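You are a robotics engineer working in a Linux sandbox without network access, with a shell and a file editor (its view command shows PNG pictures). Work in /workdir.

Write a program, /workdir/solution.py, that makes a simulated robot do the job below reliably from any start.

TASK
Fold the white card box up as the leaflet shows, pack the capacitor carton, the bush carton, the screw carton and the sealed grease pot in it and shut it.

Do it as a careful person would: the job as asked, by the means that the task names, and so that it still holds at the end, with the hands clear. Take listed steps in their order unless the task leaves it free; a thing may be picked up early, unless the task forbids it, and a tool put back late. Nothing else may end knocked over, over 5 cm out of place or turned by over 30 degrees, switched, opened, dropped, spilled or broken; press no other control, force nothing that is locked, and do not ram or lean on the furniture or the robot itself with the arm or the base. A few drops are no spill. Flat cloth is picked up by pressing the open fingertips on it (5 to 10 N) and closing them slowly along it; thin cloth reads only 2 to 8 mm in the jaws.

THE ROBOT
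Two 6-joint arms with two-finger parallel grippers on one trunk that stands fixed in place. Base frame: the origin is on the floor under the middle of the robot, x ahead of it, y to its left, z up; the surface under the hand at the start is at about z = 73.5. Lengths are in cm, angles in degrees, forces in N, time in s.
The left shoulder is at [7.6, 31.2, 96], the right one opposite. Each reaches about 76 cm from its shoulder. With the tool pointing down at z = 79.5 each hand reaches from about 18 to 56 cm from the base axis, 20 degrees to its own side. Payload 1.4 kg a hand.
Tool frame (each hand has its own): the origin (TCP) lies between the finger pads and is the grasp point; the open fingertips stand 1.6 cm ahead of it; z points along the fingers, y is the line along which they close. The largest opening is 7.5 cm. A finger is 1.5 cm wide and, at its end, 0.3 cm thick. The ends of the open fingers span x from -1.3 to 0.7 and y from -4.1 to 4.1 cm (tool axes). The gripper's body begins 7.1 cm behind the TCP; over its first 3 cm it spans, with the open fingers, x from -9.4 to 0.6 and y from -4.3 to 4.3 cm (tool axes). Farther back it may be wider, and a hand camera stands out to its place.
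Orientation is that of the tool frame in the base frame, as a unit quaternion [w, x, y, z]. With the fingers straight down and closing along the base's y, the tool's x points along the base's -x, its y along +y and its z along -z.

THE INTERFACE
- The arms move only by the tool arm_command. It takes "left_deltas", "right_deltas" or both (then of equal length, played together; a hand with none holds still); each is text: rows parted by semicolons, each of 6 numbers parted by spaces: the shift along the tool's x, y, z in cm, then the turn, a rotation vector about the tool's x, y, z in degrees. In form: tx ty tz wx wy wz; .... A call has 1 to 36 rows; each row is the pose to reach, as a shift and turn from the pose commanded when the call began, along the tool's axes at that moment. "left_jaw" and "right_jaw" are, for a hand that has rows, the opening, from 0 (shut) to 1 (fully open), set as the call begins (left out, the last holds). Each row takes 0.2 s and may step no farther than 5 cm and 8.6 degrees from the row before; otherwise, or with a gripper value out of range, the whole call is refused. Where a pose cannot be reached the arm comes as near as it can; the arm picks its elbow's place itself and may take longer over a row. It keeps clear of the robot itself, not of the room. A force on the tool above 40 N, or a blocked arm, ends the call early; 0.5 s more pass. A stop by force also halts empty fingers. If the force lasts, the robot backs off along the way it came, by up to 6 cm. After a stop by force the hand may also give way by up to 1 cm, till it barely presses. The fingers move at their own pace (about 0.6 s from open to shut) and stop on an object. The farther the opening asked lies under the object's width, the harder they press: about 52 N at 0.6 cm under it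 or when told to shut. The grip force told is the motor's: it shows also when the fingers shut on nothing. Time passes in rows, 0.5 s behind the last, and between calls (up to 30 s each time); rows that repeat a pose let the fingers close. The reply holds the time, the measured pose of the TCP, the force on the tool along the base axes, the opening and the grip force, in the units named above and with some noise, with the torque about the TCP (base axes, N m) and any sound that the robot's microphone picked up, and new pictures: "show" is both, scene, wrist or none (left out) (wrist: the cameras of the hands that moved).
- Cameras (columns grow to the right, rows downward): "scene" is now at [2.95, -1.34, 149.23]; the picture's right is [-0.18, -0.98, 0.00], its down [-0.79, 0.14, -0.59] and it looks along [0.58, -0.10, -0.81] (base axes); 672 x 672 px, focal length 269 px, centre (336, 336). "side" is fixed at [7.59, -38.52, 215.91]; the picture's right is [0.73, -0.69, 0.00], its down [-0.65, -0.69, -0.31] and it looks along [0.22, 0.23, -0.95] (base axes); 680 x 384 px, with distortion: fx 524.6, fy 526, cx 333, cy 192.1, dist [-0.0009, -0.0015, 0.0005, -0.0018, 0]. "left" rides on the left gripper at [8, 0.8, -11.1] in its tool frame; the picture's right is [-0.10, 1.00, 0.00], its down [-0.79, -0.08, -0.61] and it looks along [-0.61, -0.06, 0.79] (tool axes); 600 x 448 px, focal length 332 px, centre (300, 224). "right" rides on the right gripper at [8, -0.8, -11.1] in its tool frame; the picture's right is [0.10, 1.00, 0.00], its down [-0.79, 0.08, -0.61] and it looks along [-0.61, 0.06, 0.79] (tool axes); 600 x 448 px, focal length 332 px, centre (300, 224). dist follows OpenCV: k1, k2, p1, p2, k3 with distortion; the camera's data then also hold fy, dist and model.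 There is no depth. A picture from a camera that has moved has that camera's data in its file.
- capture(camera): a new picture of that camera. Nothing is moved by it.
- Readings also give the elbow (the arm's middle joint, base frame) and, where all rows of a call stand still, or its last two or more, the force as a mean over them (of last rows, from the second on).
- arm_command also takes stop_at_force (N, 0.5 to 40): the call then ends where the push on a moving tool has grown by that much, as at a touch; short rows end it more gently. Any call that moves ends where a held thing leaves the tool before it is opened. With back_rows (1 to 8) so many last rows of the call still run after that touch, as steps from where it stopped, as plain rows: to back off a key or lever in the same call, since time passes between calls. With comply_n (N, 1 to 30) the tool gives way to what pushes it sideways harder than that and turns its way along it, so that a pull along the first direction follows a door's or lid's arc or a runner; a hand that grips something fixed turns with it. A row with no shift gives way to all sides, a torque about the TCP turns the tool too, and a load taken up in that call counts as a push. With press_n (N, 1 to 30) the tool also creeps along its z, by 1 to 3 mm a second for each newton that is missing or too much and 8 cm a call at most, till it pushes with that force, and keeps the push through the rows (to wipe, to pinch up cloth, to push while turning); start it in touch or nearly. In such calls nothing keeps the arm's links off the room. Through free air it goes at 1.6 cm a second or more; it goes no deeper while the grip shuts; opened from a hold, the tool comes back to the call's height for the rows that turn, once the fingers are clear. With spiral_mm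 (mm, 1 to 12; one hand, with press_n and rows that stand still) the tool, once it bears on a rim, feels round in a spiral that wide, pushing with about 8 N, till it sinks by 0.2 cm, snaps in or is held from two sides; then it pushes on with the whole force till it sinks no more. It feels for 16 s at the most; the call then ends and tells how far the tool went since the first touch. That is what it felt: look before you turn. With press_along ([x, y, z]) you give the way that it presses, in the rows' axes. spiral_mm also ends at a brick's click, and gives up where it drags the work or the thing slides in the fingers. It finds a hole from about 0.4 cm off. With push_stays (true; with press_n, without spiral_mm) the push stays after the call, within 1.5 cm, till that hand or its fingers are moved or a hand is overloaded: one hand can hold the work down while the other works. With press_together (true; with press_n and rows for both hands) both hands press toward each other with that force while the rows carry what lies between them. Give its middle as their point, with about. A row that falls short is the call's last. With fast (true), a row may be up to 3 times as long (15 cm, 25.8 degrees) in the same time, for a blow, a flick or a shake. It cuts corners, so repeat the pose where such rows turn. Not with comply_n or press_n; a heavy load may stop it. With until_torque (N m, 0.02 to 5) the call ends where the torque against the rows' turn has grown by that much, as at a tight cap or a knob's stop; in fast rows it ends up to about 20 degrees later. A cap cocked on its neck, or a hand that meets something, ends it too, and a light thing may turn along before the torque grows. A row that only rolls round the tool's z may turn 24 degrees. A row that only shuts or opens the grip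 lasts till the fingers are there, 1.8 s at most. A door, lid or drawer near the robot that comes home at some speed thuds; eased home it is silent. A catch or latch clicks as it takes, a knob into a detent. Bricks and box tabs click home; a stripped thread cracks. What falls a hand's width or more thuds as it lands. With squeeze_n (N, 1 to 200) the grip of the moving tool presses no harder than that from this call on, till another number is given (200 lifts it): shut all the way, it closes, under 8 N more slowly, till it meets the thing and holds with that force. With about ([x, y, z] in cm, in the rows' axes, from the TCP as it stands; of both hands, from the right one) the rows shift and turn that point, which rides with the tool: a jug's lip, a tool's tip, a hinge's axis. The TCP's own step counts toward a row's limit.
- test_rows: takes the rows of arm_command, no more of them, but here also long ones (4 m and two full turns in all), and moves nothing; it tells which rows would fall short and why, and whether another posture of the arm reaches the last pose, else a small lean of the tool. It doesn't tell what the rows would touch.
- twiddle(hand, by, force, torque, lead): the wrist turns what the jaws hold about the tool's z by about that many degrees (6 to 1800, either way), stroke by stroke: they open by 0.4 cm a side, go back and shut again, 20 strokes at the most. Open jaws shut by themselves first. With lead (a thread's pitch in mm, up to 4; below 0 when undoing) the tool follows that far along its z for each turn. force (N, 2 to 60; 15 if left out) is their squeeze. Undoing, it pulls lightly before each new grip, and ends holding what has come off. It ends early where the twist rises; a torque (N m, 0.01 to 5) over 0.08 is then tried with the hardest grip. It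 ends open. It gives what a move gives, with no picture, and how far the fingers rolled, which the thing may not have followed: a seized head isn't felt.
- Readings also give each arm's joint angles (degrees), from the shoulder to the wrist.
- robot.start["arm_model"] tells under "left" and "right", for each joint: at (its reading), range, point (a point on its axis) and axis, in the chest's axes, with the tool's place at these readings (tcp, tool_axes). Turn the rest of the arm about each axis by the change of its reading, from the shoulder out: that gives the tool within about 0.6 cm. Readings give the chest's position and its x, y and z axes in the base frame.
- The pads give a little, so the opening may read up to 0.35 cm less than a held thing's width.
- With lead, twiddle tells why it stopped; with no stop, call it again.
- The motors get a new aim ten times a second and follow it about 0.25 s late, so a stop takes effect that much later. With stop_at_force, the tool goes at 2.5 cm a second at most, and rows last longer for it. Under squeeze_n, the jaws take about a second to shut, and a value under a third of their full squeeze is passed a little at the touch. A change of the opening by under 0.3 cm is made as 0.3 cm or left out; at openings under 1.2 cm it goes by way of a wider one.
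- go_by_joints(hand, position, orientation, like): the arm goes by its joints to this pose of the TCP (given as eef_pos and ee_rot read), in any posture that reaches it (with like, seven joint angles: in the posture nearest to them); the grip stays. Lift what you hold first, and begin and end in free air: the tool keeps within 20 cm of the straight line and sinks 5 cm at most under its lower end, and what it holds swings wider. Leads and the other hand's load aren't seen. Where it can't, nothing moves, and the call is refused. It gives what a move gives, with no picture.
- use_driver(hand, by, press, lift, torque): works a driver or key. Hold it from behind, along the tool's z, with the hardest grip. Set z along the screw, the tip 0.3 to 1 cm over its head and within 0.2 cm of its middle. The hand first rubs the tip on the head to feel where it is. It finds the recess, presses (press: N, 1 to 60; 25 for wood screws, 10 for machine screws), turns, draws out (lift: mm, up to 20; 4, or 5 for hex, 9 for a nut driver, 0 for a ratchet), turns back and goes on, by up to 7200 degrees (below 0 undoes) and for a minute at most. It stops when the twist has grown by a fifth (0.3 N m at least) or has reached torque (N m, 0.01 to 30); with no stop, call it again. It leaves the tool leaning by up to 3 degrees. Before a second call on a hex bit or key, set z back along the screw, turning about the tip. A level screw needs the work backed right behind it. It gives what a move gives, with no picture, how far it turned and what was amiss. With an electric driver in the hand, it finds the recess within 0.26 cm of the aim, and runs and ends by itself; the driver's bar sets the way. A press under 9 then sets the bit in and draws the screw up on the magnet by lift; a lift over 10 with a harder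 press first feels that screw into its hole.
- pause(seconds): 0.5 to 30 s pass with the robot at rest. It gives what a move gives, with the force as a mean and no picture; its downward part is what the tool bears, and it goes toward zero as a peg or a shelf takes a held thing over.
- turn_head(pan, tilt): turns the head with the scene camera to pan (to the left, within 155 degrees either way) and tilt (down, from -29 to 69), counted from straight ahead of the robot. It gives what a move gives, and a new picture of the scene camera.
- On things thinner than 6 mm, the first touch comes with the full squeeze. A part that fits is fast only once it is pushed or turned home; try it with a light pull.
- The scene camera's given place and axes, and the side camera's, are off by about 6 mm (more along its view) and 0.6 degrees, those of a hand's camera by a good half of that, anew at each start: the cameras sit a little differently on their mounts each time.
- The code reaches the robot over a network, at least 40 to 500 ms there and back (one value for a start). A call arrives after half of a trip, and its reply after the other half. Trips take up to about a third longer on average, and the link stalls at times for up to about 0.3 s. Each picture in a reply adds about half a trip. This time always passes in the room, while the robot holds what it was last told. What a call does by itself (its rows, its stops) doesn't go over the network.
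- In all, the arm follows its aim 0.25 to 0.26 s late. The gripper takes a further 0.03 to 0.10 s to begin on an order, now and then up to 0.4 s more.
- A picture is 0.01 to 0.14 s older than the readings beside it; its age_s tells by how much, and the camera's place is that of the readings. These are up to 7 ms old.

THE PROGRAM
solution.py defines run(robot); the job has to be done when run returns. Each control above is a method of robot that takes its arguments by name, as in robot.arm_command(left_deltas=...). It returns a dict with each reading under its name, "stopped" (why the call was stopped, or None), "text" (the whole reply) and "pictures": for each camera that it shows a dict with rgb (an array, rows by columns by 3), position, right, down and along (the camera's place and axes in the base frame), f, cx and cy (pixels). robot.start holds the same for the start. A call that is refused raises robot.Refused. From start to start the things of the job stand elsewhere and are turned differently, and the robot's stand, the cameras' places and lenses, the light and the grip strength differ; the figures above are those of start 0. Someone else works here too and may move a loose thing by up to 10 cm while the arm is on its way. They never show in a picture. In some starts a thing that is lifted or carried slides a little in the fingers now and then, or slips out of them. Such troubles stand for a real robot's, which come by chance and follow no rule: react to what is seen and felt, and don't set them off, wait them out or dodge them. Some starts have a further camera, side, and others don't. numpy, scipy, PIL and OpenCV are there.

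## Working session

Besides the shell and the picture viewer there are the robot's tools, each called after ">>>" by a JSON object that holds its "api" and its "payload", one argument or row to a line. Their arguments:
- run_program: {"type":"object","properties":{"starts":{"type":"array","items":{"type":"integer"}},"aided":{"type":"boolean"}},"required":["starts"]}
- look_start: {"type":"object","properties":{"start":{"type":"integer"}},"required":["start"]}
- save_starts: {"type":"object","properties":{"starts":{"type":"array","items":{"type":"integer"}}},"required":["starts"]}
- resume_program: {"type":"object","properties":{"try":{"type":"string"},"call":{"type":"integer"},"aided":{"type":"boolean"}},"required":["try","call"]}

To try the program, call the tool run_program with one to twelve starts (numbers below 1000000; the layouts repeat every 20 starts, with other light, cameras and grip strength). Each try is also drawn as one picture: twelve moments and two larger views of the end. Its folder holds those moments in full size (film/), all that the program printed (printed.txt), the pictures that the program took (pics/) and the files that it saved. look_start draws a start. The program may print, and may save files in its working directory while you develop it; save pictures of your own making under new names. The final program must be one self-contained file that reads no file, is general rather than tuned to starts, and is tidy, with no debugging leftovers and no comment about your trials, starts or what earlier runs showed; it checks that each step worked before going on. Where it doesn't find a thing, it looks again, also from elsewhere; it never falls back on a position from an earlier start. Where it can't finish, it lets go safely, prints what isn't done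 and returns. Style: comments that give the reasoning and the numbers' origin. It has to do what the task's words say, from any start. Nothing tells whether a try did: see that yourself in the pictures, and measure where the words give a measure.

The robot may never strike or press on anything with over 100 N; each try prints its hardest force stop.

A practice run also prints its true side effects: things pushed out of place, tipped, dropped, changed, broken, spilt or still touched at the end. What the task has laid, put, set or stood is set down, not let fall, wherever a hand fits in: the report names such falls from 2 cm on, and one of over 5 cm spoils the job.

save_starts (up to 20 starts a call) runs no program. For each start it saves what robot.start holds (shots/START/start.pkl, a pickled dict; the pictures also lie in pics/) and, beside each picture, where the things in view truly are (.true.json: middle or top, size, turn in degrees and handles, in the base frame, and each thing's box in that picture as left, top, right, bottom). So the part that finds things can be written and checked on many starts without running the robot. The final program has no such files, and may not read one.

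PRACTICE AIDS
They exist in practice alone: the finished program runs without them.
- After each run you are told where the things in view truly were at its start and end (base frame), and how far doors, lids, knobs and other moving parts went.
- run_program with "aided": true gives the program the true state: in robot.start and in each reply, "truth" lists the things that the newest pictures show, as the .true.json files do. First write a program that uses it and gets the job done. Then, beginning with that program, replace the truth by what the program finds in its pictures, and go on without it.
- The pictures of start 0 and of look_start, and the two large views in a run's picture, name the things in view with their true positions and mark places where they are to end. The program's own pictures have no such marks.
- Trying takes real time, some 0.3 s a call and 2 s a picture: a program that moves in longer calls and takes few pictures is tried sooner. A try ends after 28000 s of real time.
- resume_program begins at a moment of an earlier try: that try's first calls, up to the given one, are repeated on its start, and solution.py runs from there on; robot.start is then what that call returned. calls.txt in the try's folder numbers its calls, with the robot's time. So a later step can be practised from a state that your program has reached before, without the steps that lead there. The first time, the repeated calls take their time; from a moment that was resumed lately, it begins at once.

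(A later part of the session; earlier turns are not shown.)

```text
truly, at the start (base frame, cm): white card box middle [44.9, -8.2, 73.6], turned 177.0 degrees; capacitor carton middle [42.2, 22.8, 75.8], turned 98.0 degrees; white card box inside top [44.9, -8.3, 73.8], turned 177.0 degrees; bush carton middle [47.1, 30.7, 75.7], turned 98.0 degrees; screw carton middle [53.1, 24.5, 75.6], turned 98.0 degrees; sealed grease pot middle [57.0, 32.1, 75.7], turned 98.0 degrees; white card box right front ear middle [33.8, 3.7, 73.6], turned to -0.0 degrees (shut 90.0, open 0.0); white card box right side middle [33.1, -7.5, 73.6], turned to 0.0 degrees (shut 90.0, open 0.0); white card box front wall middle [45.6, 3.1, 73.6], turned to -0.0 degrees (shut 90.0, open 0.0); white card box right back ear middle [32.5, -18.7, 73.6], turned to 0.0 degrees (shut 90.0, open 0.0); white card box wall top middle [45.7, 6.1, 73.6], turned to -0.0 degrees (shut 90.0, open 0.0); white card box inner wall middle [45.9, 9.0, 73.6], turned to -0.0 degrees (shut 90.0, open 0.0); spares board middle [49.1, 27.4, 74.1], turned 98.0 degrees; white card box back wall middle [44.2, -19.5, 73.6], turned to -0.0 degrees (shut 90.0, open 0.0); white card box right lid wing middle [32.9, -30.0, 73.6], turned to 0.0 degrees (shut 90.0, open 0.0); white card box left front ear middle [57.4, 2.4, 73.6], turned to -0.0 degrees (shut 90.0, open 0.0)
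truly, at the end (base frame, cm): white card box middle [39.4, -8.4, 73.6], turned -177.0 degrees; capacitor carton middle [35.7, -6.1, 74.9], turned 153.0 degrees; bush carton middle [35.8, -12.7, 74.8], turned 166.0 degrees; screw carton middle [43.8, -6.2, 74.7], turned 93.0 degrees; sealed grease pot middle [42.7, -12.1, 74.9], turned 75.0 degrees; white card box right back ear middle [33.6, -17.0, 76.3], turned to 89.7 degrees (shut 90.0, open 0.0); spares board middle [49.1, 27.4, 74.1], turned 98.0 degrees; white card box back wall middle [39.9, -17.1, 76.3], turned to 87.6 degrees (shut 90.0, open 0.0); white card box left back ear middle [46.1, -16.4, 76.3], turned to 89.7 degrees (shut 90.0, open 0.0); white card box right lid wing middle [30.7, -9.2, 76.9], turned to 88.3 degrees (shut 90.0, open 0.0); white card box lid middle [39.4, -9.1, 79.0], turned to 92.2 degrees (shut 90.0, open 0.0)
truly, parts that move: white card box right front ear turns from 90 (shut) to 0 (open) degrees: -0 at the start, -18.7 to 166.1 on the way, 89.6 at the end; white card box right side turns from 90 (shut) to 0 (open) degrees: 0 at the start, 0 to 145.1 on the way, 89.3 at the end; white card box front wall turns from 90 (shut) to 0 (open) degrees: -0 at the start, -0.1 to 90.6 on the way, 89.6 at the end; white card box right back ear turns from 90 (shut) to 0 (open) degrees: 0 at the start, -18.9 to 167.8 on the way, 89.7 at the end; white card box wall top turns from 90 (shut) to 0 (open) degrees: -0 at the start, -0.5 to 81.9 on the way, 78.1 at the end; white card box inner wall turns from 90 (shut) to 0 (open) degrees: -0 at the start, -0.1 to 124.9 on the way, 101 at the end; white card box back wall turns from 90 (shut) to 0 (open) degrees: -0 at the start, -0.9 to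 90.5 on the way, 87.6 at the end; white card box right lid wing turns from 90 (shut) to 0 (open) degrees: 0 at the start, 0 to 158.5 on the way, 88.3 at the end

start 137: the program ran to its end; ended at 1259 s after 706 calls; force stops 0; side effects: none; picture: runs/100_start137/film.png
truly, at the start (base frame, cm): white card box middle [33.2, -7.6, 73.6], turned 175.0 degrees; capacitor carton middle [36.4, 35.3, 75.8], turned 11.0 degrees; white card box inside top [33.2, -7.7, 73.8], turned 175.0 degrees; bush carton middle [44.5, 30.8, 75.7], turned 11.0 degrees; screw carton middle [38.6, 24.5, 75.6], turned 11.0 degrees; sealed grease pot middle [46.4, 21.0, 75.7], turned 11.0 degrees; white card box right front ear middle [22.5, 4.7, 73.6], turned to -0.0 degrees (shut 90.0, open 0.0); white card box front wall middle [34.3, 3.7, 73.6], turned to -0.0 degrees (shut 90.0, open 0.0); white card box wall top middle [34.6, 6.7, 73.6], turned to -0.0 degrees (shut 90.0, open 0.0); white card box inner wall middle [34.8, 9.6, 73.6], turned to -0.0 degrees (shut 90.0, open 0.0); white card box right side middle [21.5, -6.5, 73.6], turned to 0.0 degrees (shut 90.0, open 0.0); spares board middle [41.3, 28.6, 74.1], turned 11.0 degrees; white card box left front ear middle [46.0, 2.5, 73.6], turned to -0.0 degrees (shut 90.0, open 0.0); white card box left side middle [45.0, -8.7, 73.6], turned to 0.0 degrees (shut 90.0, open 0.0); white card box right back ear middle [20.4, -17.7, 73.6], turned to 0.0 degrees (shut 90.0, open 0.0); white card box back wall middle [32.2, -18.8, 73.6], turned to -0.0 degrees (shut 90.0, open 0.0)
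truly, at the end (base frame, cm): white card box middle [39.0, -8.5, 73.6], turned -177.0 degrees; capacitor carton middle [35.0, -6.0, 74.9], turned -25.0 degrees; white card box inside top [39.0, -8.7, 73.8], turned -177.0 degrees; bush carton middle [35.7, -13.2, 74.8], turned -11.0 degrees; screw carton middle [43.3, -5.6, 74.7], turned -87.0 degrees; sealed grease pot middle [42.5, -12.2, 74.9], turned -65.0 degrees; spares board middle [41.3, 28.6, 74.1], turned 11.0 degrees; white card box right back ear middle [33.2, -17.1, 76.3], turned to 89.7 degrees (shut 90.0, open 0.0); white card box back wall middle [39.5, -17.2, 76.3], turned to 87.7 degrees (shut 90.0, open 0.0); white card box left back ear middle [45.7, -16.5, 76.3], turned to 89.7 degrees (shut 90.0, open 0.0); white card box right lid wing middle [30.3, -9.3, 76.7], turned to 88.8 degrees (shut 90.0, open 0.0)
truly, parts that move: white card box right front ear turns from 90 (shut) to 0 (open) degrees: -0 at the start, -16 to 166.5 on the way, 89.6 at the end; white card box front wall turns from 90 (shut) to 0 (open) degrees: -0 at the start, -0.1 to 90.6 on the way, 89.6 at the end; white card box wall top turns from 90 (shut) to 0 (open) degrees: -0 at the start, -0.8 to 82.4 on the way, 78.6 at the end; white card box inner wall turns from 90 (shut) to 0 (open) degrees: -0 at the start, -0.1 to 124.7 on the way, 100.5 at the end; white card box right side turns from 90 (shut) to 0 (open) degrees: 0 at the start, 0 to 142.1 on the way, 89.5 at the end; white card box left front ear turns from 90 (shut) to 0 (open) degrees: -0 at the start, -20.8 to 162.1 on the way, 89.6 at the end; white card box left side turns from 90 (shut) to 0 (open) degrees: 0 at the start, 0 to 146 on the way, 88.9 at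 the end; white card box right back ear turns from 90 (shut) to 0 (open) degrees: 0 at the start, -16 to 169.1 on the way, 89.7 at the end

start 138: the program ran to its end; ended at 1534 s after 727 calls; force stops 0; side effects: none; picture: runs/100_start138/film.png
truly, at the start (base frame, cm): white card box middle [48.2, -23.5, 73.6], turned -142.0 degrees; capacitor carton middle [56.1, 23.3, 75.8], turned 1.0 degrees; white card box inside top [48.3, -23.6, 73.8], turned -142.0 degrees; bush carton middle [63.2, 17.4, 75.7], turned 1.0 degrees; screw carton middle [56.2, 12.3, 75.6], turned 1.0 degrees; sealed grease pot middle [63.3, 7.4, 75.7], turned 1.0 degrees; white card box inner wall middle [37.6, -9.9, 73.6], turned to -0.0 degrees (shut 90.0, open 0.0); white card box wall top middle [39.4, -12.2, 73.6], turned to -0.0 degrees (shut 90.0, open 0.0); white card box front wall middle [41.3, -14.6, 73.6], turned to -0.0 degrees (shut 90.0, open 0.0); white card box right front ear middle [32.0, -21.9, 73.6], turned to -0.0 degrees (shut 90.0, open 0.0); white card box left front ear middle [50.6, -7.4, 73.6], turned to -0.0 degrees (shut 90.0, open 0.0); white card box right side middle [38.9, -30.8, 73.6], turned to 0.0 degrees (shut 90.0, open 0.0); white card box left side middle [57.5, -16.2, 73.6], turned to 0.0 degrees (shut 90.0, open 0.0); white card box back wall middle [55.2, -32.4, 73.6], turned to -0.0 degrees (shut 90.0, open 0.0); white card box right back ear middle [45.8, -39.6, 73.6], turned to 0.0 degrees (shut 90.0, open 0.0); white card box left back ear middle [64.4, -25.1, 73.6], turned to 0.0 degrees (shut 90.0, open 0.0)
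truly, at the end (base frame, cm): white card box middle [40.8, -7.8, 73.6], turned -178.0 degrees; capacitor carton middle [36.9, -5.5, 74.9], turned -28.0 degrees; white card box inside top [40.8, -8.0, 73.8], turned -178.0 degrees; bush carton middle [36.9, -11.9, 74.8], turned -89.0 degrees; screw carton middle [45.0, -4.8, 74.7], turned -88.0 degrees; sealed grease pot middle [44.4, -11.7, 74.9], turned -51.0 degrees; white card box right back ear middle [34.8, -16.3, 76.3], turned to 89.8 degrees (shut 90.0, open 0.0); white card box back wall middle [41.1, -16.6, 76.3], turned to 87.7 degrees (shut 90.0, open 0.0); white card box left back ear middle [47.3, -15.9, 76.3], turned to 89.8 degrees (shut 90.0, open 0.0)
truly, parts that move: white card box inner wall turns from 90 (shut) to 0 (open) degrees: -0 at the start, -0 to 125.6 on the way, 101.2 at the end; white card box wall top turns from 90 (shut) to 0 (open) degrees: -0 at the start, -0.3 to 81.6 on the way, 77.8 at the end; white card box front wall turns from 90 (shut) to 0 (open) degrees: -0 at the start, -0.1 to 90.6 on the way, 89.6 at the end; white card box right front ear turns from 90 (shut) to 0 (open) degrees: -0 at the start, -12.3 to 168.4 on the way, 89.6 at the end; white card box left front ear turns from 90 (shut) to 0 (open) degrees: -0 at the start, -17.6 to 165.4 on the way, 89.6 at the end; white card box right side turns from 90 (shut) to 0 (open) degrees: 0 at the start, 0 to 140.7 on the way, 89.5 at the end; white card box left side turns from 90 (shut) to 0 (open) degrees: 0 at the start, 0 to 142.6 on the way, 88.8 at the end; white card box back wall turns from 90 (shut) to 0 (open) degrees: -0 at the start, -1.8 to 90.5 on the way, 87.7 at the end

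start 139: the program ran to its end; ended at 1480 s after 813 calls; force stops 2, the hardest at 45 N; side effects: none; picture: runs/100_start139/film.png
truly, at the start (base frame, cm): white card box middle [50.0, -22.2, 73.6], turned -178.0 degrees; capacitor carton middle [59.8, 15.7, 75.8], turned -100.0 degrees; white card box inside top [50.0, -22.4, 73.8], turned -178.0 degrees; bush carton middle [52.6, 9.9, 75.7], turned -100.0 degrees; screw carton middle [49.0, 17.7, 75.6], turned -100.0 degrees; sealed grease pot middle [42.8, 11.7, 75.7], turned -100.0 degrees; white card box right front ear middle [37.8, -11.4, 73.6], turned to -0.0 degrees (shut 90.0, open 0.0); white card box right side middle [38.2, -22.6, 73.6], turned to 0.0 degrees (shut 90.0, open 0.0); white card box front wall middle [49.6, -10.9, 73.6], turned to -0.0 degrees (shut 90.0, open 0.0); white card box right back ear middle [38.6, -33.9, 73.6], turned to 0.0 degrees (shut 90.0, open 0.0); white card box wall top middle [49.5, -7.9, 73.6], turned to -0.0 degrees (shut 90.0, open 0.0); white card box inner wall middle [49.4, -5.0, 73.6], turned to -0.0 degrees (shut 90.0, open 0.0); white card box back wall middle [50.4, -33.6, 73.6], turned to -0.0 degrees (shut 90.0, open 0.0); white card box right lid wing middle [40.0, -45.1, 73.6], turned to 0.0 degrees (shut 90.0, open 0.0); white card box left front ear middle [61.4, -10.6, 73.6], turned to -0.0 degrees (shut 90.0, open 0.0); white card box left side middle [61.8, -21.8, 73.6], turned to 0.0 degrees (shut 90.0, open 0.0)
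truly, at the end (base frame, cm): white card box middle [39.0, -8.0, 73.6], turned -177.0 degrees; capacitor carton middle [35.1, -5.6, 74.9], turned -72.0 degrees; bush carton middle [35.2, -12.4, 74.8], turned -87.0 degrees; screw carton middle [43.1, -5.1, 74.7], turned -87.0 degrees; sealed grease pot middle [42.3, -11.5, 74.9], turned -87.0 degrees; white card box right back ear middle [33.2, -16.6, 76.3], turned to 89.8 degrees (shut 90.0, open 0.0); white card box back wall middle [39.5, -16.7, 76.3], turned to 87.7 degrees (shut 90.0, open 0.0); white card box left back ear middle [45.7, -16.0, 76.3], turned to 89.8 degrees (shut 90.0, open 0.0)
truly, parts that move: white card box right front ear turns from 90 (shut) to 0 (open) degrees: -0 at the start, -19.5 to 166 on the way, 89.6 at the end; white card box right side turns from 90 (shut) to 0 (open) degrees: 0 at the start, 0 to 145.3 on the way, 89.5 at the end; white card box front wall turns from 90 (shut) to 0 (open) degrees: -0 at the start, -0.2 to 90.6 on the way, 89.6 at the end; white card box right back ear turns from 90 (shut) to 0 (open) degrees: 0 at the start, -19.7 to 170.1 on the way, 89.8 at the end; white card box wall top turns from 90 (shut) to 0 (open) degrees: -0 at the start, -0.1 to 80.3 on the way, 76.6 at the end; white card box inner wall turns from 90 (shut) to 0 (open) degrees: -0 at the start, -0 to 123.6 on the way, 102.4 at the end; white card box back wall turns from 90 (shut) to 0 (open) degrees: -0 at the start, -0.9 to 90.5 on the way, 87.7 at the end; white card box right lid wing turns from 90 (shut) to 0 (open) degrees: 0 at the start, -0.3 to 156.7 on the way, 88.7 at the end

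start 140: the program ran to its end; ended at 1639 s after 761 calls; force stops 0; side effects: none; picture: runs/100_start140/film.png
truly, at the start (base frame, cm): white card box middle [50.9, -21.1, 73.6], turned 151.0 degrees; capacitor carton middle [58.8, 26.7, 75.8], turned -54.0 degrees; white card box inside top [50.8, -21.2, 73.8], turned 151.0 degrees; bush carton middle [58.0, 17.5, 75.7], turned -54.0 degrees; screw carton middle [49.8, 20.3, 75.6], turned -54.0 degrees; sealed grease pot middle [49.8, 11.7, 75.7], turned -54.0 degrees; white card box right side middle [40.6, -15.3, 73.6], turned to 0.0 degrees (shut 90.0, open 0.0); white card box right back ear middle [35.1, -25.1, 73.6], turned to 0.0 degrees (shut 90.0, open 0.0); white card box back wall middle [45.3, -30.9, 73.6], turned to -0.0 degrees (shut 90.0, open 0.0); white card box right front ear middle [46.1, -5.5, 73.6], turned to -0.0 degrees (shut 90.0, open 0.0); white card box right lid wing middle [30.5, -35.4, 73.6], turned to 0.0 degrees (shut 90.0, open 0.0); white card box front wall middle [56.4, -11.2, 73.6], turned to -0.0 degrees (shut 90.0, open 0.0); white card box lid middle [40.1, -40.4, 73.6], turned to -0.0 degrees (shut 90.0, open 0.0); white card box wall top middle [57.9, -8.6, 73.6], turned to -0.0 degrees (shut 90.0, open 0.0); white card box left side middle [61.2, -26.9, 73.6], turned to -0.0 degrees (shut 90.0, open 0.0); white card box inner wall middle [59.3, -6.0, 73.6], turned to -0.0 degrees (shut 90.0, open 0.0)
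truly, at the end (base frame, cm): white card box middle [40.2, -8.0, 73.6], turned -178.0 degrees; capacitor carton middle [36.5, -6.0, 74.9], turned -28.0 degrees; white card box inside top [40.2, -8.2, 73.8], turned -178.0 degrees; bush carton middle [36.5, -12.5, 74.8], turned -13.0 degrees; screw carton middle [44.1, -4.9, 74.7], turned -88.0 degrees; sealed grease pot middle [43.4, -11.5, 74.9], turned -63.0 degrees; white card box back wall middle [40.5, -16.8, 76.3], turned to 87.7 degrees (shut 90.0, open 0.0); white card box left back ear middle [46.7, -16.1, 76.3], turned to 89.7 degrees (shut 90.0, open 0.0)
truly, parts that move: white card box right side turns from 90 (shut) to 0 (open) degrees: 0 at the start, 0 to 144.1 on the way, 89.5 at the end; white card box right back ear turns from 90 (shut) to 0 (open) degrees: 0 at the start, -17 to 167.9 on the way, 89.7 at the end; white card box back wall turns from 90 (shut) to 0 (open) degrees: -0 at the start, -0.7 to 90.5 on the way, 87.7 at the end; white card box right front ear turns from 90 (shut) to 0 (open) degrees: -0 at the start, -16.9 to 164.1 on the way, 89.6 at the end; white card box right lid wing turns from 90 (shut) to 0 (open) degrees: 0 at the start, -0.1 to 158.7 on the way, 90.2 at the end; white card box front wall turns from 90 (shut) to 0 (open) degrees: -0 at the start, -0.1 to 90.7 on the way, 89.6 at the end; white card box lid turns from 90 (shut) to 0 (open) degrees: -0 at the start, -0.5 to 93.6 on the way, 93.6 at the end; white card box wall top turns from 90 (shut) to 0 (open) degrees: -0 at the start, -0.1 to 81.3 on the way, 77.4 at the end

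start 141: the program ran to its end; ended at 1646 s after 740 calls; force stops 0; side effects: none; picture: runs/100_start141/film.png
truly, at the start (base frame, cm): white card box middle [37.6, -16.0, 73.6], turned 172.0 degrees; capacitor carton middle [46.7, 17.5, 75.8], turned -127.0 degrees; white card box inside top [37.5, -16.1, 73.8], turned 172.0 degrees; bush carton middle [37.7, 15.5, 75.7], turned -127.0 degrees; screw carton middle [38.0, 24.1, 75.6], turned -127.0 degrees; sealed grease pot middle [29.8, 21.5, 75.7], turned -127.0 degrees; white card box right front ear middle [27.4, -3.2, 73.6], turned to -0.0 degrees (shut 90.0, open 0.0); white card box right side middle [25.9, -14.3, 73.6], turned to -0.0 degrees (shut 90.0, open 0.0); white card box front wall middle [39.1, -4.8, 73.6], turned to -0.0 degrees (shut 90.0, open 0.0); spares board middle [38.6, 19.2, 74.1], turned -127.0 degrees; white card box wall top middle [39.6, -1.8, 73.6], turned to -0.0 degrees (shut 90.0, open 0.0); white card box inner wall middle [40.0, 1.1, 73.6], turned to -0.0 degrees (shut 90.0, open 0.0); white card box right back ear middle [24.3, -25.5, 73.6], turned to 0.0 degrees (shut 90.0, open 0.0); white card box back wall middle [36.0, -27.2, 73.6], turned to -0.0 degrees (shut 90.0, open 0.0); white card box left front ear middle [50.8, -6.5, 73.6], turned to -0.0 degrees (shut 90.0, open 0.0); white card box left side middle [49.3, -17.6, 73.6], turned to 0.0 degrees (shut 90.0, open 0.0)
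truly, at the end (base frame, cm): white card box middle [38.9, -8.7, 73.6], turned -176.0 degrees; capacitor carton middle [34.9, -6.5, 74.9], turned 154.0 degrees; white card box inside top [38.9, -8.9, 73.8], turned -176.0 degrees; bush carton middle [34.9, -13.1, 74.8], turned 169.0 degrees; screw carton middle [43.1, -5.5, 74.7], turned 94.0 degrees; sealed grease pot middle [42.2, -12.0, 74.9], turned -104.0 degrees; white card box right back ear middle [33.3, -17.4, 76.3], turned to 89.7 degrees (shut 90.0, open 0.0); spares board middle [38.6, 19.2, 74.1], turned -127.0 degrees; white card box back wall middle [39.5, -17.4, 76.3], turned to 87.7 degrees (shut 90.0, open 0.0); white card box left back ear middle [45.7, -16.6, 76.3], turned to 89.7 degrees (shut 90.0, open 0.0); white card box right lid wing middle [30.3, -9.7, 76.8], turned to 90.5 degrees (shut 90.0, open 0.0); white card box lid middle [39.0, -9.4, 78.8], turned to 93.1 degrees (shut 90.0, open 0.0); white card box right side middle [29.8, -9.3, 76.3], turned to 89.4 degrees (shut 90.0, open 0.0)
truly, parts that move: white card box right front ear turns from 90 (shut) to 0 (open) degrees: -0 at the start, -13.5 to 163.9 on the way, 89.6 at the end; white card box right side turns from 90 (shut) to 0 (open) degrees: -0 at the start, -0 to 141.2 on the way, 89.4 at the end; white card box front wall turns from 90 (shut) to 0 (open) degrees: -0 at the start, -0.1 to 90.6 on the way, 89.6 at the end; white card box wall top turns from 90 (shut) to 0 (open) degrees: -0 at the start, -0.1 to 82.2 on the way, 78 at the end; white card box inner wall turns from 90 (shut) to 0 (open) degrees: -0 at the start, -0 to 126.8 on the way, 101 at the end; white card box right back ear turns from 90 (shut) to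 0 (open) degrees: 0 at the start, -13.4 to 168.8 on the way, 89.7 at the end; white card box back wall turns from 90 (shut) to 0 (open) degrees: -0 at the start, -0.9 to 90.5 on the way, 87.7 at the end; white card box left front ear turns from 90 (shut) to 0 (open) degrees: -0 at the start, -28.4 to 163.3 on the way, 89.6 at the end

start 142: the program ran to its end; ended at 1296 s after 713 calls; force stops 0; side effects: none; picture: runs/100_start142/film.png
truly, at the start (base frame, cm): white card box middle [47.4, -18.6, 73.6], turned -168.0 degrees; capacitor carton middle [50.1, 13.9, 75.8], turned 177.0 degrees; white card box inside top [47.4, -18.8, 73.8], turned -168.0 degrees; bush carton middle [43.4, 20.2, 75.7], turned 177.0 degrees; screw carton middle [50.6, 24.9, 75.6], turned 177.0 degrees; sealed grease pot middle [43.9, 30.2, 75.7], turned 177.0 degrees; white card box right front ear middle [33.5, -10.0, 73.6], turned to -0.0 degrees (shut 90.0, open 0.0); white card box right side middle [35.8, -21.0, 73.6], turned to 0.0 degrees (shut 90.0, open 0.0); spares board middle [47.0, 21.6, 74.1], turned 177.0 degrees; white card box front wall middle [45.0, -7.5, 73.6], turned to -0.0 degrees (shut 90.0, open 0.0); white card box wall top middle [44.4, -4.6, 73.6], turned to -0.0 degrees (shut 90.0, open 0.0); white card box inner wall middle [43.8, -1.7, 73.6], turned to -0.0 degrees (shut 90.0, open 0.0); white card box right back ear middle [38.2, -32.1, 73.6], turned to 0.0 degrees (shut 90.0, open 0.0); white card box left front ear middle [56.6, -5.2, 73.6], turned to -0.0 degrees (shut 90.0, open 0.0); white card box back wall middle [49.7, -29.7, 73.6], turned to -0.0 degrees (shut 90.0, open 0.0); white card box left side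 middle [58.9, -16.2, 73.6], turned to 0.0 degrees (shut 90.0, open 0.0)
truly, at the end (base frame, cm): white card box middle [38.9, -8.6, 73.6], turned -177.0 degrees; capacitor carton middle [35.0, -6.2, 74.9], turned 152.0 degrees; white card box inside top [38.9, -8.7, 73.8], turned -177.0 degrees; bush carton middle [35.0, -12.9, 74.8], turned 168.0 degrees; screw carton middle [43.0, -5.5, 74.7], turned 93.0 degrees; white card box right back ear middle [33.0, -17.2, 76.3], turned to 89.8 degrees (shut 90.0, open 0.0); white card box back wall middle [39.3, -17.3, 76.3], turned to 87.7 degrees (shut 90.0, open 0.0); spares board middle [47.0, 21.6, 74.1], turned 177.0 degrees; white card box left back ear middle [45.5, -16.6, 76.3], turned to 89.8 degrees (shut 90.0, open 0.0); white card box right lid wing middle [30.2, -9.4, 76.7], turned to 88.8 degrees (shut 90.0, open 0.0); white card box lid middle [38.9, -9.3, 78.8], turned to 93.2 degrees (shut 90.0, open 0.0)
truly, parts that move: white card box right front ear turns from 90 (shut) to 0 (open) degrees: -0 at the start, -20.5 to 163.7 on the way, 89.6 at the end; white card box right side turns from 90 (shut) to 0 (open) degrees: 0 at the start, 0 to 145.9 on the way, 89.4 at the end; white card box front wall turns from 90 (shut) to 0 (open) degrees: -0 at the start, -0.6 to 90.6 on the way, 89.6 at the end; white card box wall top turns from 90 (shut) to 0 (open) degrees: -0 at the start, -0.1 to 80.5 on the way, 77 at the end; white card box inner wall turns from 90 (shut) to 0 (open) degrees: -0 at the start, -0 to 125.2 on the way, 102 at the end; white card box right back ear turns from 90 (shut) to 0 (open) degrees: 0 at the start, -20.6 to 168 on the way, 89.8 at the end; white card box left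 front ear turns from 90 (shut) to 0 (open) degrees: -0 at the start, -25.1 to 164 on the way, 89.6 at the end; white card box back wall turns from 90 (shut) to 0 (open) degrees: -0 at the start, -1.2 to 90.5 on the way, 87.7 at the end

start 143: the program ran to its end; ended at 1339 s after 734 calls; force stops 0; side effects: none; picture: runs/100_start143/film.png
truly, at the start (base frame, cm): white card box middle [35.9, -12.2, 73.6], turned 179.0 degrees; capacitor carton middle [47.0, 20.0, 75.8], turned -112.0 degrees; white card box inside top [35.9, -12.3, 73.8], turned 179.0 degrees; bush carton middle [38.8, 15.7, 75.7], turned -112.0 degrees; screw carton middle [36.7, 24.1, 75.6], turned -112.0 degrees; sealed grease pot middle [29.5, 19.4, 75.7], turned -112.0 degrees; spares board middle [38.7, 19.5, 74.1], turned -112.0 degrees; white card box right front ear middle [24.2, -0.7, 73.6], turned to -0.0 degrees (shut 90.0, open 0.0); white card box right side middle [24.0, -12.0, 73.6], turned to 0.0 degrees (shut 90.0, open 0.0); white card box front wall middle [36.0, -0.8, 73.6], turned to -0.0 degrees (shut 90.0, open 0.0); white card box wall top middle [36.1, 2.1, 73.6], turned to -0.0 degrees (shut 90.0, open 0.0); white card box inner wall middle [36.1, 5.1, 73.6], turned to -0.0 degrees (shut 90.0, open 0.0); white card box right back ear middle [23.9, -23.2, 73.6], turned to 0.0 degrees (shut 90.0, open 0.0); white card box back wall middle [35.7, -23.5, 73.6], turned to -0.0 degrees (shut 90.0, open 0.0); white card box left front ear middle [47.8, -1.1, 73.6], turned to -0.0 degrees (shut 90.0, open 0.0); white card box left side middle [47.7, -12.4, 73.6], turned to 0.0 degrees (shut 90.0, open 0.0)
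truly, at the end (base frame, cm): white card box middle [39.4, -8.5, 73.6], turned -178.0 degrees; capacitor carton middle [35.6, -6.4, 74.9], turned -27.0 degrees; white card box inside top [39.4, -8.7, 73.8], turned -178.0 degrees; bush carton middle [36.0, -12.9, 74.8], turned -13.0 degrees; screw carton middle [43.3, -6.1, 74.7], turned -88.0 degrees; sealed grease pot middle [42.8, -12.0, 74.8], turned -88.0 degrees; white card box right back ear middle [33.5, -17.1, 76.3], turned to 89.8 degrees (shut 90.0, open 0.0); spares board middle [38.7, 19.5, 74.1], turned -112.0 degrees; white card box back wall middle [39.8, -17.2, 76.3], turned to 87.7 degrees (shut 90.0, open 0.0); white card box left back ear middle [46.0, -16.6, 76.3], turned to 89.7 degrees (shut 90.0, open 0.0); white card box right lid wing middle [30.7, -9.2, 76.7], turned to 88.0 degrees (shut 90.0, open 0.0); white card box lid middle [39.4, -9.2, 78.8], turned to 93.4 degrees (shut 90.0, open 0.0); white card box right side middle [30.2, -8.8, 76.3], turned to 89.5 degrees (shut 90.0, open 0.0)
truly, parts that move: white card box right front ear turns from 90 (shut) to 0 (open) degrees: -0 at the start, -4.2 to 165.3 on the way, 89.6 at the end; white card box right side turns from 90 (shut) to 0 (open) degrees: 0 at the start, 0 to 136.7 on the way, 89.5 at the end; white card box front wall turns from 90 (shut) to 0 (open) degrees: -0 at the start, -0.4 to 90.6 on the way, 89.6 at the end; white card box wall top turns from 90 (shut) to 0 (open) degrees: -0 at the start, -0.6 to 81.9 on the way, 78 at the end; white card box inner wall turns from 90 (shut) to 0 (open) degrees: -0 at the start, -0 to 126.4 on the way, 101 at the end; white card box right back ear turns from 90 (shut) to 0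 (open) degrees: 0 at the start, -4.1 to 169.9 on the way, 89.8 at the end; white card box back wall turns from 90 (shut) to 0 (open) degrees: -0 at the start, -1.7 to 90.5 on the way, 87.7 at the end; white card box left front ear turns from 90 (shut) to 0 (open) degrees: -0 at the start, -27 to 163.9 on the way, 89.6 at the end

start 152: the program ran to its end; ended at 1487 s after 770 calls; force stops 2, the hardest at 46 N; side effects: none; picture: runs/100_start152/film.png
truly, at the start (base frame, cm): white card box middle [25.9, -14.9, 73.6], turned 175.0 degrees; capacitor carton middle [33.6, 30.2, 75.8], turned -16.0 degrees; white card box inside top [25.9, -15.1, 73.8], turned 175.0 degrees; bush carton middle [38.7, 22.5, 75.7], turned -16.0 degrees; screw carton middle [30.6, 19.6, 75.6], turned -16.0 degrees; sealed grease pot middle [36.0, 12.9, 75.7], turned -16.0 degrees; white card box front wall middle [26.9, -3.6, 73.6], turned to -0.0 degrees (shut 90.0, open 0.0); white card box wall top middle [27.2, -0.6, 73.6], turned to -0.0 degrees (shut 90.0, open 0.0); white card box inner wall middle [27.5, 2.3, 73.6], turned to -0.0 degrees (shut 90.0, open 0.0); spares board middle [35.0, 22.0, 74.1], turned -16.0 degrees; white card box left front ear middle [38.7, -4.8, 73.6], turned to -0.0 degrees (shut 90.0, open 0.0); white card box right front ear middle [15.2, -2.6, 73.6], turned to -0.0 degrees (shut 90.0, open 0.0); white card box left side middle [37.6, -16.0, 73.6], turned to -0.0 degrees (shut 90.0, open 0.0); white card box right side middle [14.1, -13.8, 73.6], turned to -0.0 degrees (shut 90.0, open 0.0); white card box back wall middle [24.8, -26.2, 73.6], turned to -0.0 degrees (shut 90.0, open 0.0); white card box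 left back ear middle [36.6, -27.2, 73.6], turned to 0.0 degrees (shut 90.0, open 0.0)
truly, at the end (base frame, cm): white card box middle [39.2, -8.9, 73.6], turned -177.0 degrees; capacitor carton middle [35.3, -6.8, 74.9], turned -27.0 degrees; white card box inside top [39.2, -9.1, 73.8], turned -177.0 degrees; bush carton middle [35.0, -13.1, 74.8], turned -13.0 degrees; screw carton middle [43.2, -5.7, 74.7], turned -87.0 degrees; sealed grease pot middle [42.5, -11.9, 74.9], turned -76.0 degrees; spares board middle [35.0, 22.0, 74.1], turned -16.0 degrees; white card box right back ear middle [33.3, -17.6, 76.3], turned to 89.5 degrees (shut 90.0, open 0.0); white card box back wall middle [39.6, -17.7, 76.3], turned to 87.7 degrees (shut 90.0, open 0.0); white card box left back ear middle [45.8, -16.9, 76.3], turned to 89.7 degrees (shut 90.0, open 0.0); white card box right lid wing middle [30.4, -9.7, 76.8], turned to 88.6 degrees (shut 90.0, open 0.0); white card box lid middle [39.2, -9.6, 78.8], turned to 93.2 degrees (shut 90.0, open 0.0); white card box right side middle [30.0, -9.4, 76.3], turned to 89.4 degrees (shut 90.0, open 0.0)
truly, parts that move: white card box front wall turns from 90 (shut) to 0 (open) degrees: -0 at the start, -0.1 to 90.6 on the way, 89.6 at the end; white card box wall top turns from 90 (shut) to 0 (open) degrees: -0 at the start, -1 to 81.4 on the way, 77.8 at the end; white card box inner wall turns from 90 (shut) to 0 (open) degrees: -0 at the start, -0.1 to 125.2 on the way, 101.3 at the end; white card box left front ear turns from 90 (shut) to 0 (open) degrees: -0 at the start, -22.1 to 165 on the way, 89.6 at the end; white card box right front ear turns from 90 (shut) to 0 (open) degrees: -0 at the start, -11.7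 to 169.3 on the way, 89.6 at the end; white card box left side turns from 90 (shut) to 0 (open) degrees: -0 at the start, -0 to 146.2 on the way, 88.8 at the end; white card box right side turns from 90 (shut) to 0 (open) degrees: -0 at the start, -0 to 142.2 on the way, 89.4 at the end; white card box back wall turns from 90 (shut) to 0 (open) degrees: -0 at the start, -0.6 to 90.5 on the way, 87.7 at the end
```

```bash
cd /workdir; for d in runs/100_*; do echo "== $d: $(tail -1 $d/log.txt)"; grep -E "Trouble|passed its|thud" $d/log.txt | cut -c1-110; done; grep -E "pot|sea" runs/100_start142/log.txt | tail -4 | cut -c1-200; grep -E "scr" runs/099_start128/log.txt | tail -2 | cut -c1-200
```

```text
== runs/100_start133: The box is folded, packed and shut.
== runs/100_start134: The box is folded, packed and shut.
== runs/100_start135: The box is folded, packed and shut.
   ! 55 stopped in row 3 (right hand): the force on the tool passed its limit at 48 N (the reading []
   ! 64 stopped in row 4 (right hand): the force on the tool passed its limit at 43 N (the reading []
   ! 76 stopped in row 5 (right hand): the force on the tool passed its limit at 47 N (the reading []
   ! 483 stopped in row 4 (right hand): the force on the tool passed its limit at 47 N (the reading []
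   ! 498 stopped in row 4 (right hand): the force on the tool passed its limit at 46 N (the reading []
   ! 512 stopped in row 4 (right hand): the force on the tool passed its limit at 45 N (the reading []
== runs/100_start136: The box is folded, packed and shut.
   ! 55 stopped in row 3 (right hand): the force on the tool passed its limit at 40 N (the reading []
== runs/100_start137: The box is folded, packed and shut.
== runs/100_start138: The box is folded, packed and shut.
== runs/100_start139: The box is folded, packed and shut.
   ! 88 stopped in row 3 (right hand): the force on the tool passed its limit at 45 N (the reading []
   ! 286 stopped in row 1 (left hand): the force on the tool passed its limit at 40 N (the readings []
== runs/100_start140: The box is folded, packed and shut.
== runs/100_start141: The box is folded, packed and shut.
== runs/100_start142: The box is folded, packed and shut.
== runs/100_start143: The box is folded, packed and shut.
== runs/100_start152: The box is folded, packed and shut.
   ! 504 stopped in row 5 (right hand): the force on the tool passed its limit at 46 N (the reading []
   ! 516 stopped in row 6 (right hand): the force on the tool passed its limit at 45 N (the reading []
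657 grasp sealed grease pot 4.0 3.89 8.0 [-0.06 -1.    0.9 ]
662 drop sealed grease pot True 3.89 [-4.08  4.13  2.7 ] [ 0.01 -0.1   0.11]
667 left bus m0.04 z0.3 e-0.0,-0.1,-1 | scr m0.07 z0.3 e0.1,-0.2,0 | sea m0.02 z0.3 e0.0,-0.3,0
670 left cap m0.06 z0.3 e-0.0,-0.1,-1 | bus m0.05 z0.3 e-0.0,-0.3,-1 | scr m0.05 z0.3 e0.1,-0.4,0 | sea m0.02 z0.3 e-0.0,-0.3,0
682 left bus m0.44 z0.3 e0.6,-0.8,48 | scr m0.04 z0.3 e0.2,-0.3,0 | sea m0.02 z0.3 e0.3,-0.2,0
685 left cap m0.14 z0.3 e0.3,-0.3,1 | bus m0.05 z0.3 e0.2,-0.4,0 | scr m0.05 z0.3 e0.2,-0.4,0 | sea m0.02 z0.3 e0.2,-0.3,0
```

```bash
cd /workdir && cat src/j_pack.py
```

```text
# ---------------------------------------------------------------------------------------------------------------------
# Packing
# ---------------------------------------------------------------------------------------------------------------------

# Size in cm, colour and place in the box. With a = log(R/G) and b = log(G/B), wood, card and the robot all lie in the band
# |a - b| < 0.2 from (-0.1, -0.1) to (0.4, 0.45), whatever the light; each test is positive only well off that band.
# The places leave 2 cm behind the front wall for the flap and 1.5 cm beside the side walls for the wings.
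ITEMS = {'capacitor carton': (V(5.6, 4, 2.2), lambda a, b: np.minimum(-a - b - .35, -b - .15), V(3.9, -2.5, T)),
         'bush carton': (V(4.8, 3.4, 2), lambda a, b: np.minimum(b - a - .35, b - .55), V(4.2, 4.1, T)),
         'screw carton': (V(4.4, 3, 1.8), lambda a, b: np.minimum(a - b - .35, a - .52), V(-4.2, -2.8, T)),
         'sealed grease pot': (V(4, 4, 2.1), lambda a, b: np.minimum(b - a - .27, np.minimum(-a - .06, b)), V(-3.2, 3.2, T))}
BOARD = 1.2                                                 # thickness of the board on which the things lie
BOX_CORNERS = np.array([(x, y, z) for x in (-.5, .5) for y in (-.5, .5) for z in (0, 1)])
POT_LID = np.array([(*(p / 2), z) for p in ROUND for z in (.68, 1)])     # only the pot's lid is green


class Sighting:
    """A thing's foot (base frame), its turn, its size as it lies, by how many cm its outline missed the model's,
    and the line of sight along which it was seen."""

    def __init__(self, foot, yaw, size, misfit, ray=-Z):
        self.foot, self.yaw, self.size, self.misfit, self.ray = foot, yaw, size, misfit, ray

    def foot_at(self, level):
        """Where the foot is if the thing stands so high above the table."""
        return self.foot + self.ray * (TABLE + level - self.foot[2]) / min(self.ray[2], -.05)

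    def in_box_frame(self, cell):
        origin, B = cell.box()
        return B.T @ (self.foot - origin), B.T @ rot(Z, self.yaw)


def fit_outline(pic, eye, axes, pixels, shape, size, level):
    """Compares how far a patch of colour reaches in 24 directions with the model's outline, at each turn of the model."""
    reach = (pixels @ ROUND.T).max(0)
    yaws = np.arange(0, 180, 2.)
    models = Rotation.from_euler('z', yaws[:, None], degrees=True).as_matrix() @ (shape * size).T
    middle = (pixels.max(0) + pixels.min(0)) / 2
    for _ in range(4):
        ray = axes @ V(*((middle - pic.c) / pic.f), 1)
        depth = (TABLE + level + size[2] / 2 - eye[2]) / min(ray[2], -.05)
        foot = eye + depth * ray - Z * size[2] / 2
        error = reach - (pic.pixels((models.transpose(0, 2, 1) + foot - eye) @ axes) @ ROUND.T).max(1)
        shift = error @ ROUND * 2 / len(ROUND)
        error -= shift @ ROUND.T
        blur = np.clip(error.mean(1, keepdims=True), -2.5, 0)          # blur eats up to 2.5 pixels off a patch
        misfit = np.sqrt(((error - .85 * blur) ** 2).mean(1)) * depth / pic.f
        best = misfit.argmin()
        middle = middle + shift[best]
    return Sighting(foot, yaws[best], size, misfit[best], ray)


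def spot_item(pic, eye, axes, name, level_at):
    """The patch in a picture that best matches a thing, or None. A carton that has fallen may lie on any face."""
    size, colour, _ = ITEMS[name]
    light = np.log(cv2.GaussianBlur(pic.rgb.astype('f'), (0, 0), 1) + 6)
    mask = (colour(light[..., 0] - light[..., 1], light[..., 1] - light[..., 2]) > 0).astype(np.uint8)
    scale = pic.f / (eye[2] - TABLE)                        # pixels per cm, at most
    mask = cv2.morphologyEx(mask, cv2.MORPH_OPEN, np.ones((3, 3) if scale > 6 else (1, 1)))
    # The white label cuts the colour in two, so parts within 2 cm of each other belong together.
    count, groups, stats, _ = cv2.connectedComponentsWithStats(cv2.dilate(mask, np.ones((int(scale) * 2 + 1,) * 2)))
    shapes = [(POT_LID, size)] if 'pot' in name else [(BOX_CORNERS, size[list(k)]) for k in ((0, 1, 2), (0, 2, 1), (1, 2, 0))]
    found = []
    for group in 1 + np.argsort(-stats[1:, cv2.CC_STAT_AREA])[:4]:
        pixels = cv2.convexHull(np.argwhere(mask & (groups == group))[:, ::-1].astype(np.int32))[:, 0].astype(float)
        level = level_at(fit_outline(pic, eye, axes, pixels, *shapes[0], BOARD / 2).foot)
        fits = [fit_outline(pic, eye, axes, pixels, *shape, level) for shape in shapes]
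        best = min(fits, key=lambda s: s.misfit + .12 * (s is not fits[0]))
        if best.misfit < 1.6 and 12 < best.foot[0] < 78 and abs(best.foot[1]) < 55:
            found.append(best)
    return min(found, key=lambda s: s.misfit, default=None)


def waist(name):
    """Points on and inside a thing's outline at half its height, for a size of 1."""
    square = np.array([(x, y, .5) for x in (-.5, 0, .5) for y in (-.5, 0, .5)])
    return square / np.c_[np.maximum(2 * np.hypot(*square.T[:2]), 1)[:, None] * (1, 1), np.ones(9)] if 'pot' in name else square


def finger_points(gap):
    """Points on the outside of both fingers and under the camera, from the fingertips, in tool axes."""
    z = np.arange(1.6, -6, -.8)
    flare, thick = (np.interp(-z, [-f[0] for f in FINGER], [f[k] for f in FINGER]) for k in (1, 2))
    points = [np.c_[.7 + (flare - .7) * part, side * (gap / 2 + thick * (1 - .7 * part)), z]
              for side in (-1, 1) for part in np.linspace(0, 1, 7)]
    return np.vstack(points + [[(x, y, -9.5) for x in np.arange(6, 10.1, .8) for y in np.arange(-2.4, 2.5, .8)]]) - TIP


class Packer:
    """Finds the four things with the cameras and sets them into the box with the left hand."""
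    HAND, GRIP_HEIGHT, CARRY_HEIGHT = 'left', .6, 8.5      # fingertips over a thing's foot; over the table, to clear the walls
    SQUEEZE = 8                                             # N: ample for things of under 100 g, and gentle on a carton

    def __init__(self, cell):
        self.cell, self.known, self.levels = cell, {}, dict.fromkeys(ITEMS, BOARD)
        self.avoid = []                                     # hand poses that have failed on the present thing

    def is_inside(self, foot):
        origin, B = self.cell.box()
        return np.all(abs(B.T @ (foot - origin))[:2] < (9, 8.3))

    def triangulate(self, name, new, old):
        """A thing that was moved or has slipped may lie on the table instead of the board. Two clear views agree within
        0.6 cm at the right level, and differ at the wrong one if they are from different sides."""
        apart = {level: np.linalg.norm(new.foot_at(level) - old.foot_at(level)) for level in (0, BOARD)}
        if max(new.misfit, old.misfit) < .2 and min(apart.values()) < .6 and abs(apart[0] - apart[BOARD]) > .6:
            self.levels[name] = min(apart, key=apart.get)
            new.foot = new.foot_at(self.levels[name])

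    def look(self, camera):
        """Notes all things that a new picture shows, and returns them."""
        pic = self.cell.picture(camera)
        eye, axes = self.cell.camera(camera, pic)
        seen = {}
        for name in ITEMS:
            old = self.known.get(name)
            new = spot_item(pic, eye, axes, name, lambda foot: T if self.is_inside(foot) else self.levels[name])
            if new and camera == 'scene':                   # its place is off by up to 2 cm, however well the outline fits
                new.misfit = max(new.misfit, .25)
            if new and old and not self.is_inside(new.foot):
                self.triangulate(name, new, old)
            # A thing half hidden by a finger or by glare only bears out a clearer sighting at the same place.
            if new and old and new.misfit > max(old.misfit, .2) and np.linalg.norm(new.foot - old.foot) < 1 + min(2 * new.misfit, 1.6):
                seen[name] = old
            elif new and new.misfit < .8:
                seen[name] = new
        self.known.update(seen)
        print(self.cell.n, camera, self.cell.items(seen)) #D
        return seen

    def look_at(self, point, height, roll=0):
        origin, B = self.cell.box()
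        above = B.T @ (V(*point[:2], TABLE + height) - origin)
        self.cell.travel(self.HAND, self.cell.upright(self.HAND, above, roll=roll), height=10, gap=OPEN)
        return self.look(self.HAND)

    def search(self, name):
        """Looks where the thing was last seen, then with the head, then over the table's left half and the box."""
        if name in self.known and name in self.look_at(self.known[name].foot, 10):
            return
        park(self.cell, self.HAND)
        if name in self.look('scene') and name in self.look_at(self.known[name].foot, 10):
            return
        for point, roll in (((45, 18), 0), (self.cell.x[BOX], 0), ((55, 5), 30), ((33, 8), -30), ((50, 35), 0), ((33, 32), 30)):
            if name in self.look_at(point, 22, roll):
                return
        raise Trouble('the %s is nowhere to be seen' % name)

    def clearance(self, points, name):
        """How far points (box frame) stay from the box's walls and from the other things."""
        low = points[points[:, 2] < 6.2]
        room = [abs((abs(low[:, :2]) - (9.15, 8.4)).max(1)).min() - .45]
        for other, s in self.known.items():
            foot, R = s.in_box_frame(self.cell)
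            if other != name:
                room.append((abs((low - foot - Z * s.size[2] / 2) @ R) - s.size / 2).max(1).min())
        return min(room)

    def plan(self, name):
        """The grasp and the pose in the box that leave most room for the fingers and the joints. The thing stays level,
        so the hand has the same slant in both."""
        cell, s = self.cell, self.known[name]
        foot, R = s.in_box_frame(cell)

        def worth(pose, points):
            reach = min(margin(self.HAND, *cell.world(Pose(pose.tip + height * Z, pose.R))) for height in (0, 7))
            room = self.clearance(pose.tip + points @ pose.R.T, name) if reach > -5 else -3
            return min(reach, 12) / 12 + min(room, .9, 4 * room)

        options = {}
        for side in range(0, 360, 30 if 'pot' in name else 90):
            width = s.size[1 if side % 180 == 0 else 0]
            for slant in (5, 15, 22, 29, 36):                # the slant keeps the finger's flare above the walls
                tilt = frame(-Z - np.tan(np.radians(slant)) * X, X)
                grasp = Pose(foot + Z * self.GRIP_HEIGHT, R @ rot(Z, side) @ tilt)
                tried = sum(np.linalg.norm(turn_between(grasp.R, Q)) < 20 for Q in self.avoid)
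                value = worth(grasp, finger_points(min(width + 2.4, OPEN))) - .1 * width - .01 * abs(slant - 15) - .8 * tried
                options.setdefault(slant, []).append((value, width, grasp, tilt))
        plans = []
        for value, width, grasp, tilt in [o for some in options.values() for o in sorted(some, key=lambda o: -o[0])[:2]]:
            body = (waist(name) * s.size - Z * self.GRIP_HEIGHT) @ R.T @ grasp.R
            points = np.vstack([finger_points(width + 1.2), body])
            for owner, (_, _, place) in ITEMS.items():
                for yaw in range(-180, 180, 15):
                    drop = Pose(place + Z * (self.GRIP_HEIGHT + .1), rot(Z, yaw) @ tilt)
                    plans.append((value + worth(drop, points) - .6 * (owner != name), width, grasp, drop))
        print('   plan %.2f w%.1f slant %.0f' % (lambda p: (p[0], p[1], np.degrees(np.arccos(-p[2].R[2, 2]))))(max(plans, key=lambda p: p[0])), max(plans, key=lambda p: p[0])[3].tip[:2]) #D
        return max(plans, key=lambda p: p[0])[1:]

    def pick(self, name):
        """Returns the grasp and where to set the thing down, or None if the jaws didn't get it."""
        cell, hand = self.cell, self.HAND
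        for last_try in (False, False, False, True):        # till the look from just above bears the plan out
            before = self.known[name]
            width, grasp, drop = self.plan(name)
            gap = min(width + 2.4, OPEN)
            cell.travel(hand, Pose(grasp.tip - 7 * grasp.R[:, 2], grasp.R), height=self.CARRY_HEIGHT, gap=OPEN, squeeze_n=30)
            if name not in self.look(hand):                 # it has been moved, or glare hides it from this side
                self.avoid.append(grasp.R)
                return None
            s = self.known[name]
            turned = 0 if 'pot' in name else (s.yaw - before.yaw + 90) % 180 - 90
            same = np.linalg.norm(s.foot - before.foot) < 1.5 and abs(turned) < 12 and np.all(s.size == before.size)
            if last_try or same and s.misfit < .3:
                break
        grasp = Pose(s.in_box_frame(cell)[0] + Z * self.GRIP_HEIGHT, rot(Z, turned) @ grasp.R)
        above = Pose(grasp.tip - 3.5 * grasp.R[:, 2], grasp.R)
        if cell.move(hand, above, above, gap=gap) and cell.move(hand, grasp, step=1.2) and cell.force(hand)[2] < 18:
            cell.move(hand, *[grasp] * 7, gap=0, squeeze_n=self.SQUEEZE)
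        print(cell.n, 'grasp', name, width, cell.gap(hand), cell.last[hand + '_gripper_force'], cell.force(hand)) #D
        if abs(cell.gap(hand) + .15 - width) < .5:
            return grasp, drop
        self.avoid.append(grasp.R)
        self.release()
        return None

    def release(self):
        cell, here = self.cell, self.cell.pose(self.HAND)
        cell.laden = None
        cell.move(self.HAND, *[here] * 4, gap=cell.gap(self.HAND) + 1.3, squeeze_n=30)
        cell.move(self.HAND, Pose(V(*here.tip[:2], max(here.tip[2], self.CARRY_HEIGHT)), here.R), step=2)
        cell.settle(self.HAND)

    def lower_to(self, pose):
        """Brings the held thing down gently. Tells whether it is still held and near enough to the ground to be let go."""
        cell, hand = self.cell, self.HAND
        if cell.move(hand, Pose(pose.tip + 1.2 * Z, pose.R), step=2, holding=True):
            cell.move(hand, pose, step=.6, holding=True)
        return cell.gap(hand) > 1.2 and cell.pose(hand).tip[2] < pose.tip[2] + 1.3

    def set_down(self, name, grasp, drop):
        """Carries the thing over the walls and lets go of it on the box's floor; failing that, back where it was."""
        cell, hand = self.cell, self.HAND
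        cell.laden, source = hand, cell.world(grasp)
        try:
            approach(cell, hand, lambda: Pose(V(*drop.tip[:2], self.CARRY_HEIGHT), drop.R), height=self.CARRY_HEIGHT, holding=True)
            down = self.lower_to(drop)
        except Trouble as trouble:
            print(cell.n, 'set_down:', trouble) #D
            down = False
        print(cell.n, 'drop', name, down, cell.gap(hand), cell.force(hand), cell.pose(hand).tip - drop.tip) #D
        if down:
            self.known[name] = Sighting(cell.world(Pose(V(*drop.tip[:2], T), drop.R))[0], 0, self.known[name].size, .2)
        elif cell.gap(hand) > 1.2:
            grasp = cell.local(*source)
            cell.travel(hand, Pose(grasp.tip + 4 * Z, grasp.R), height=self.CARRY_HEIGHT)
            self.lower_to(grasp)
        self.release()

    def is_packed(self, name):
        """Last seen on the box's floor, out of the way of the flap and the wings."""
        s = self.known[name]
        foot, R = s.in_box_frame(self.cell)
        return np.all(abs((foot + waist(name) * s.size @ R.T)[:, :2] - (0, .6)) < (8.2, 7.6))

    def pack(self, name):
        """A thing that slipped out or was moved is picked up again wherever it lies."""
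        self.avoid = []
        for _ in range(9):
            self.search(name)
            if self.is_packed(name):
                return
            held = self.pick(name)
            if held:
                self.set_down(name, *held)
        raise Trouble('the %s could not be put into the box' % name)
```

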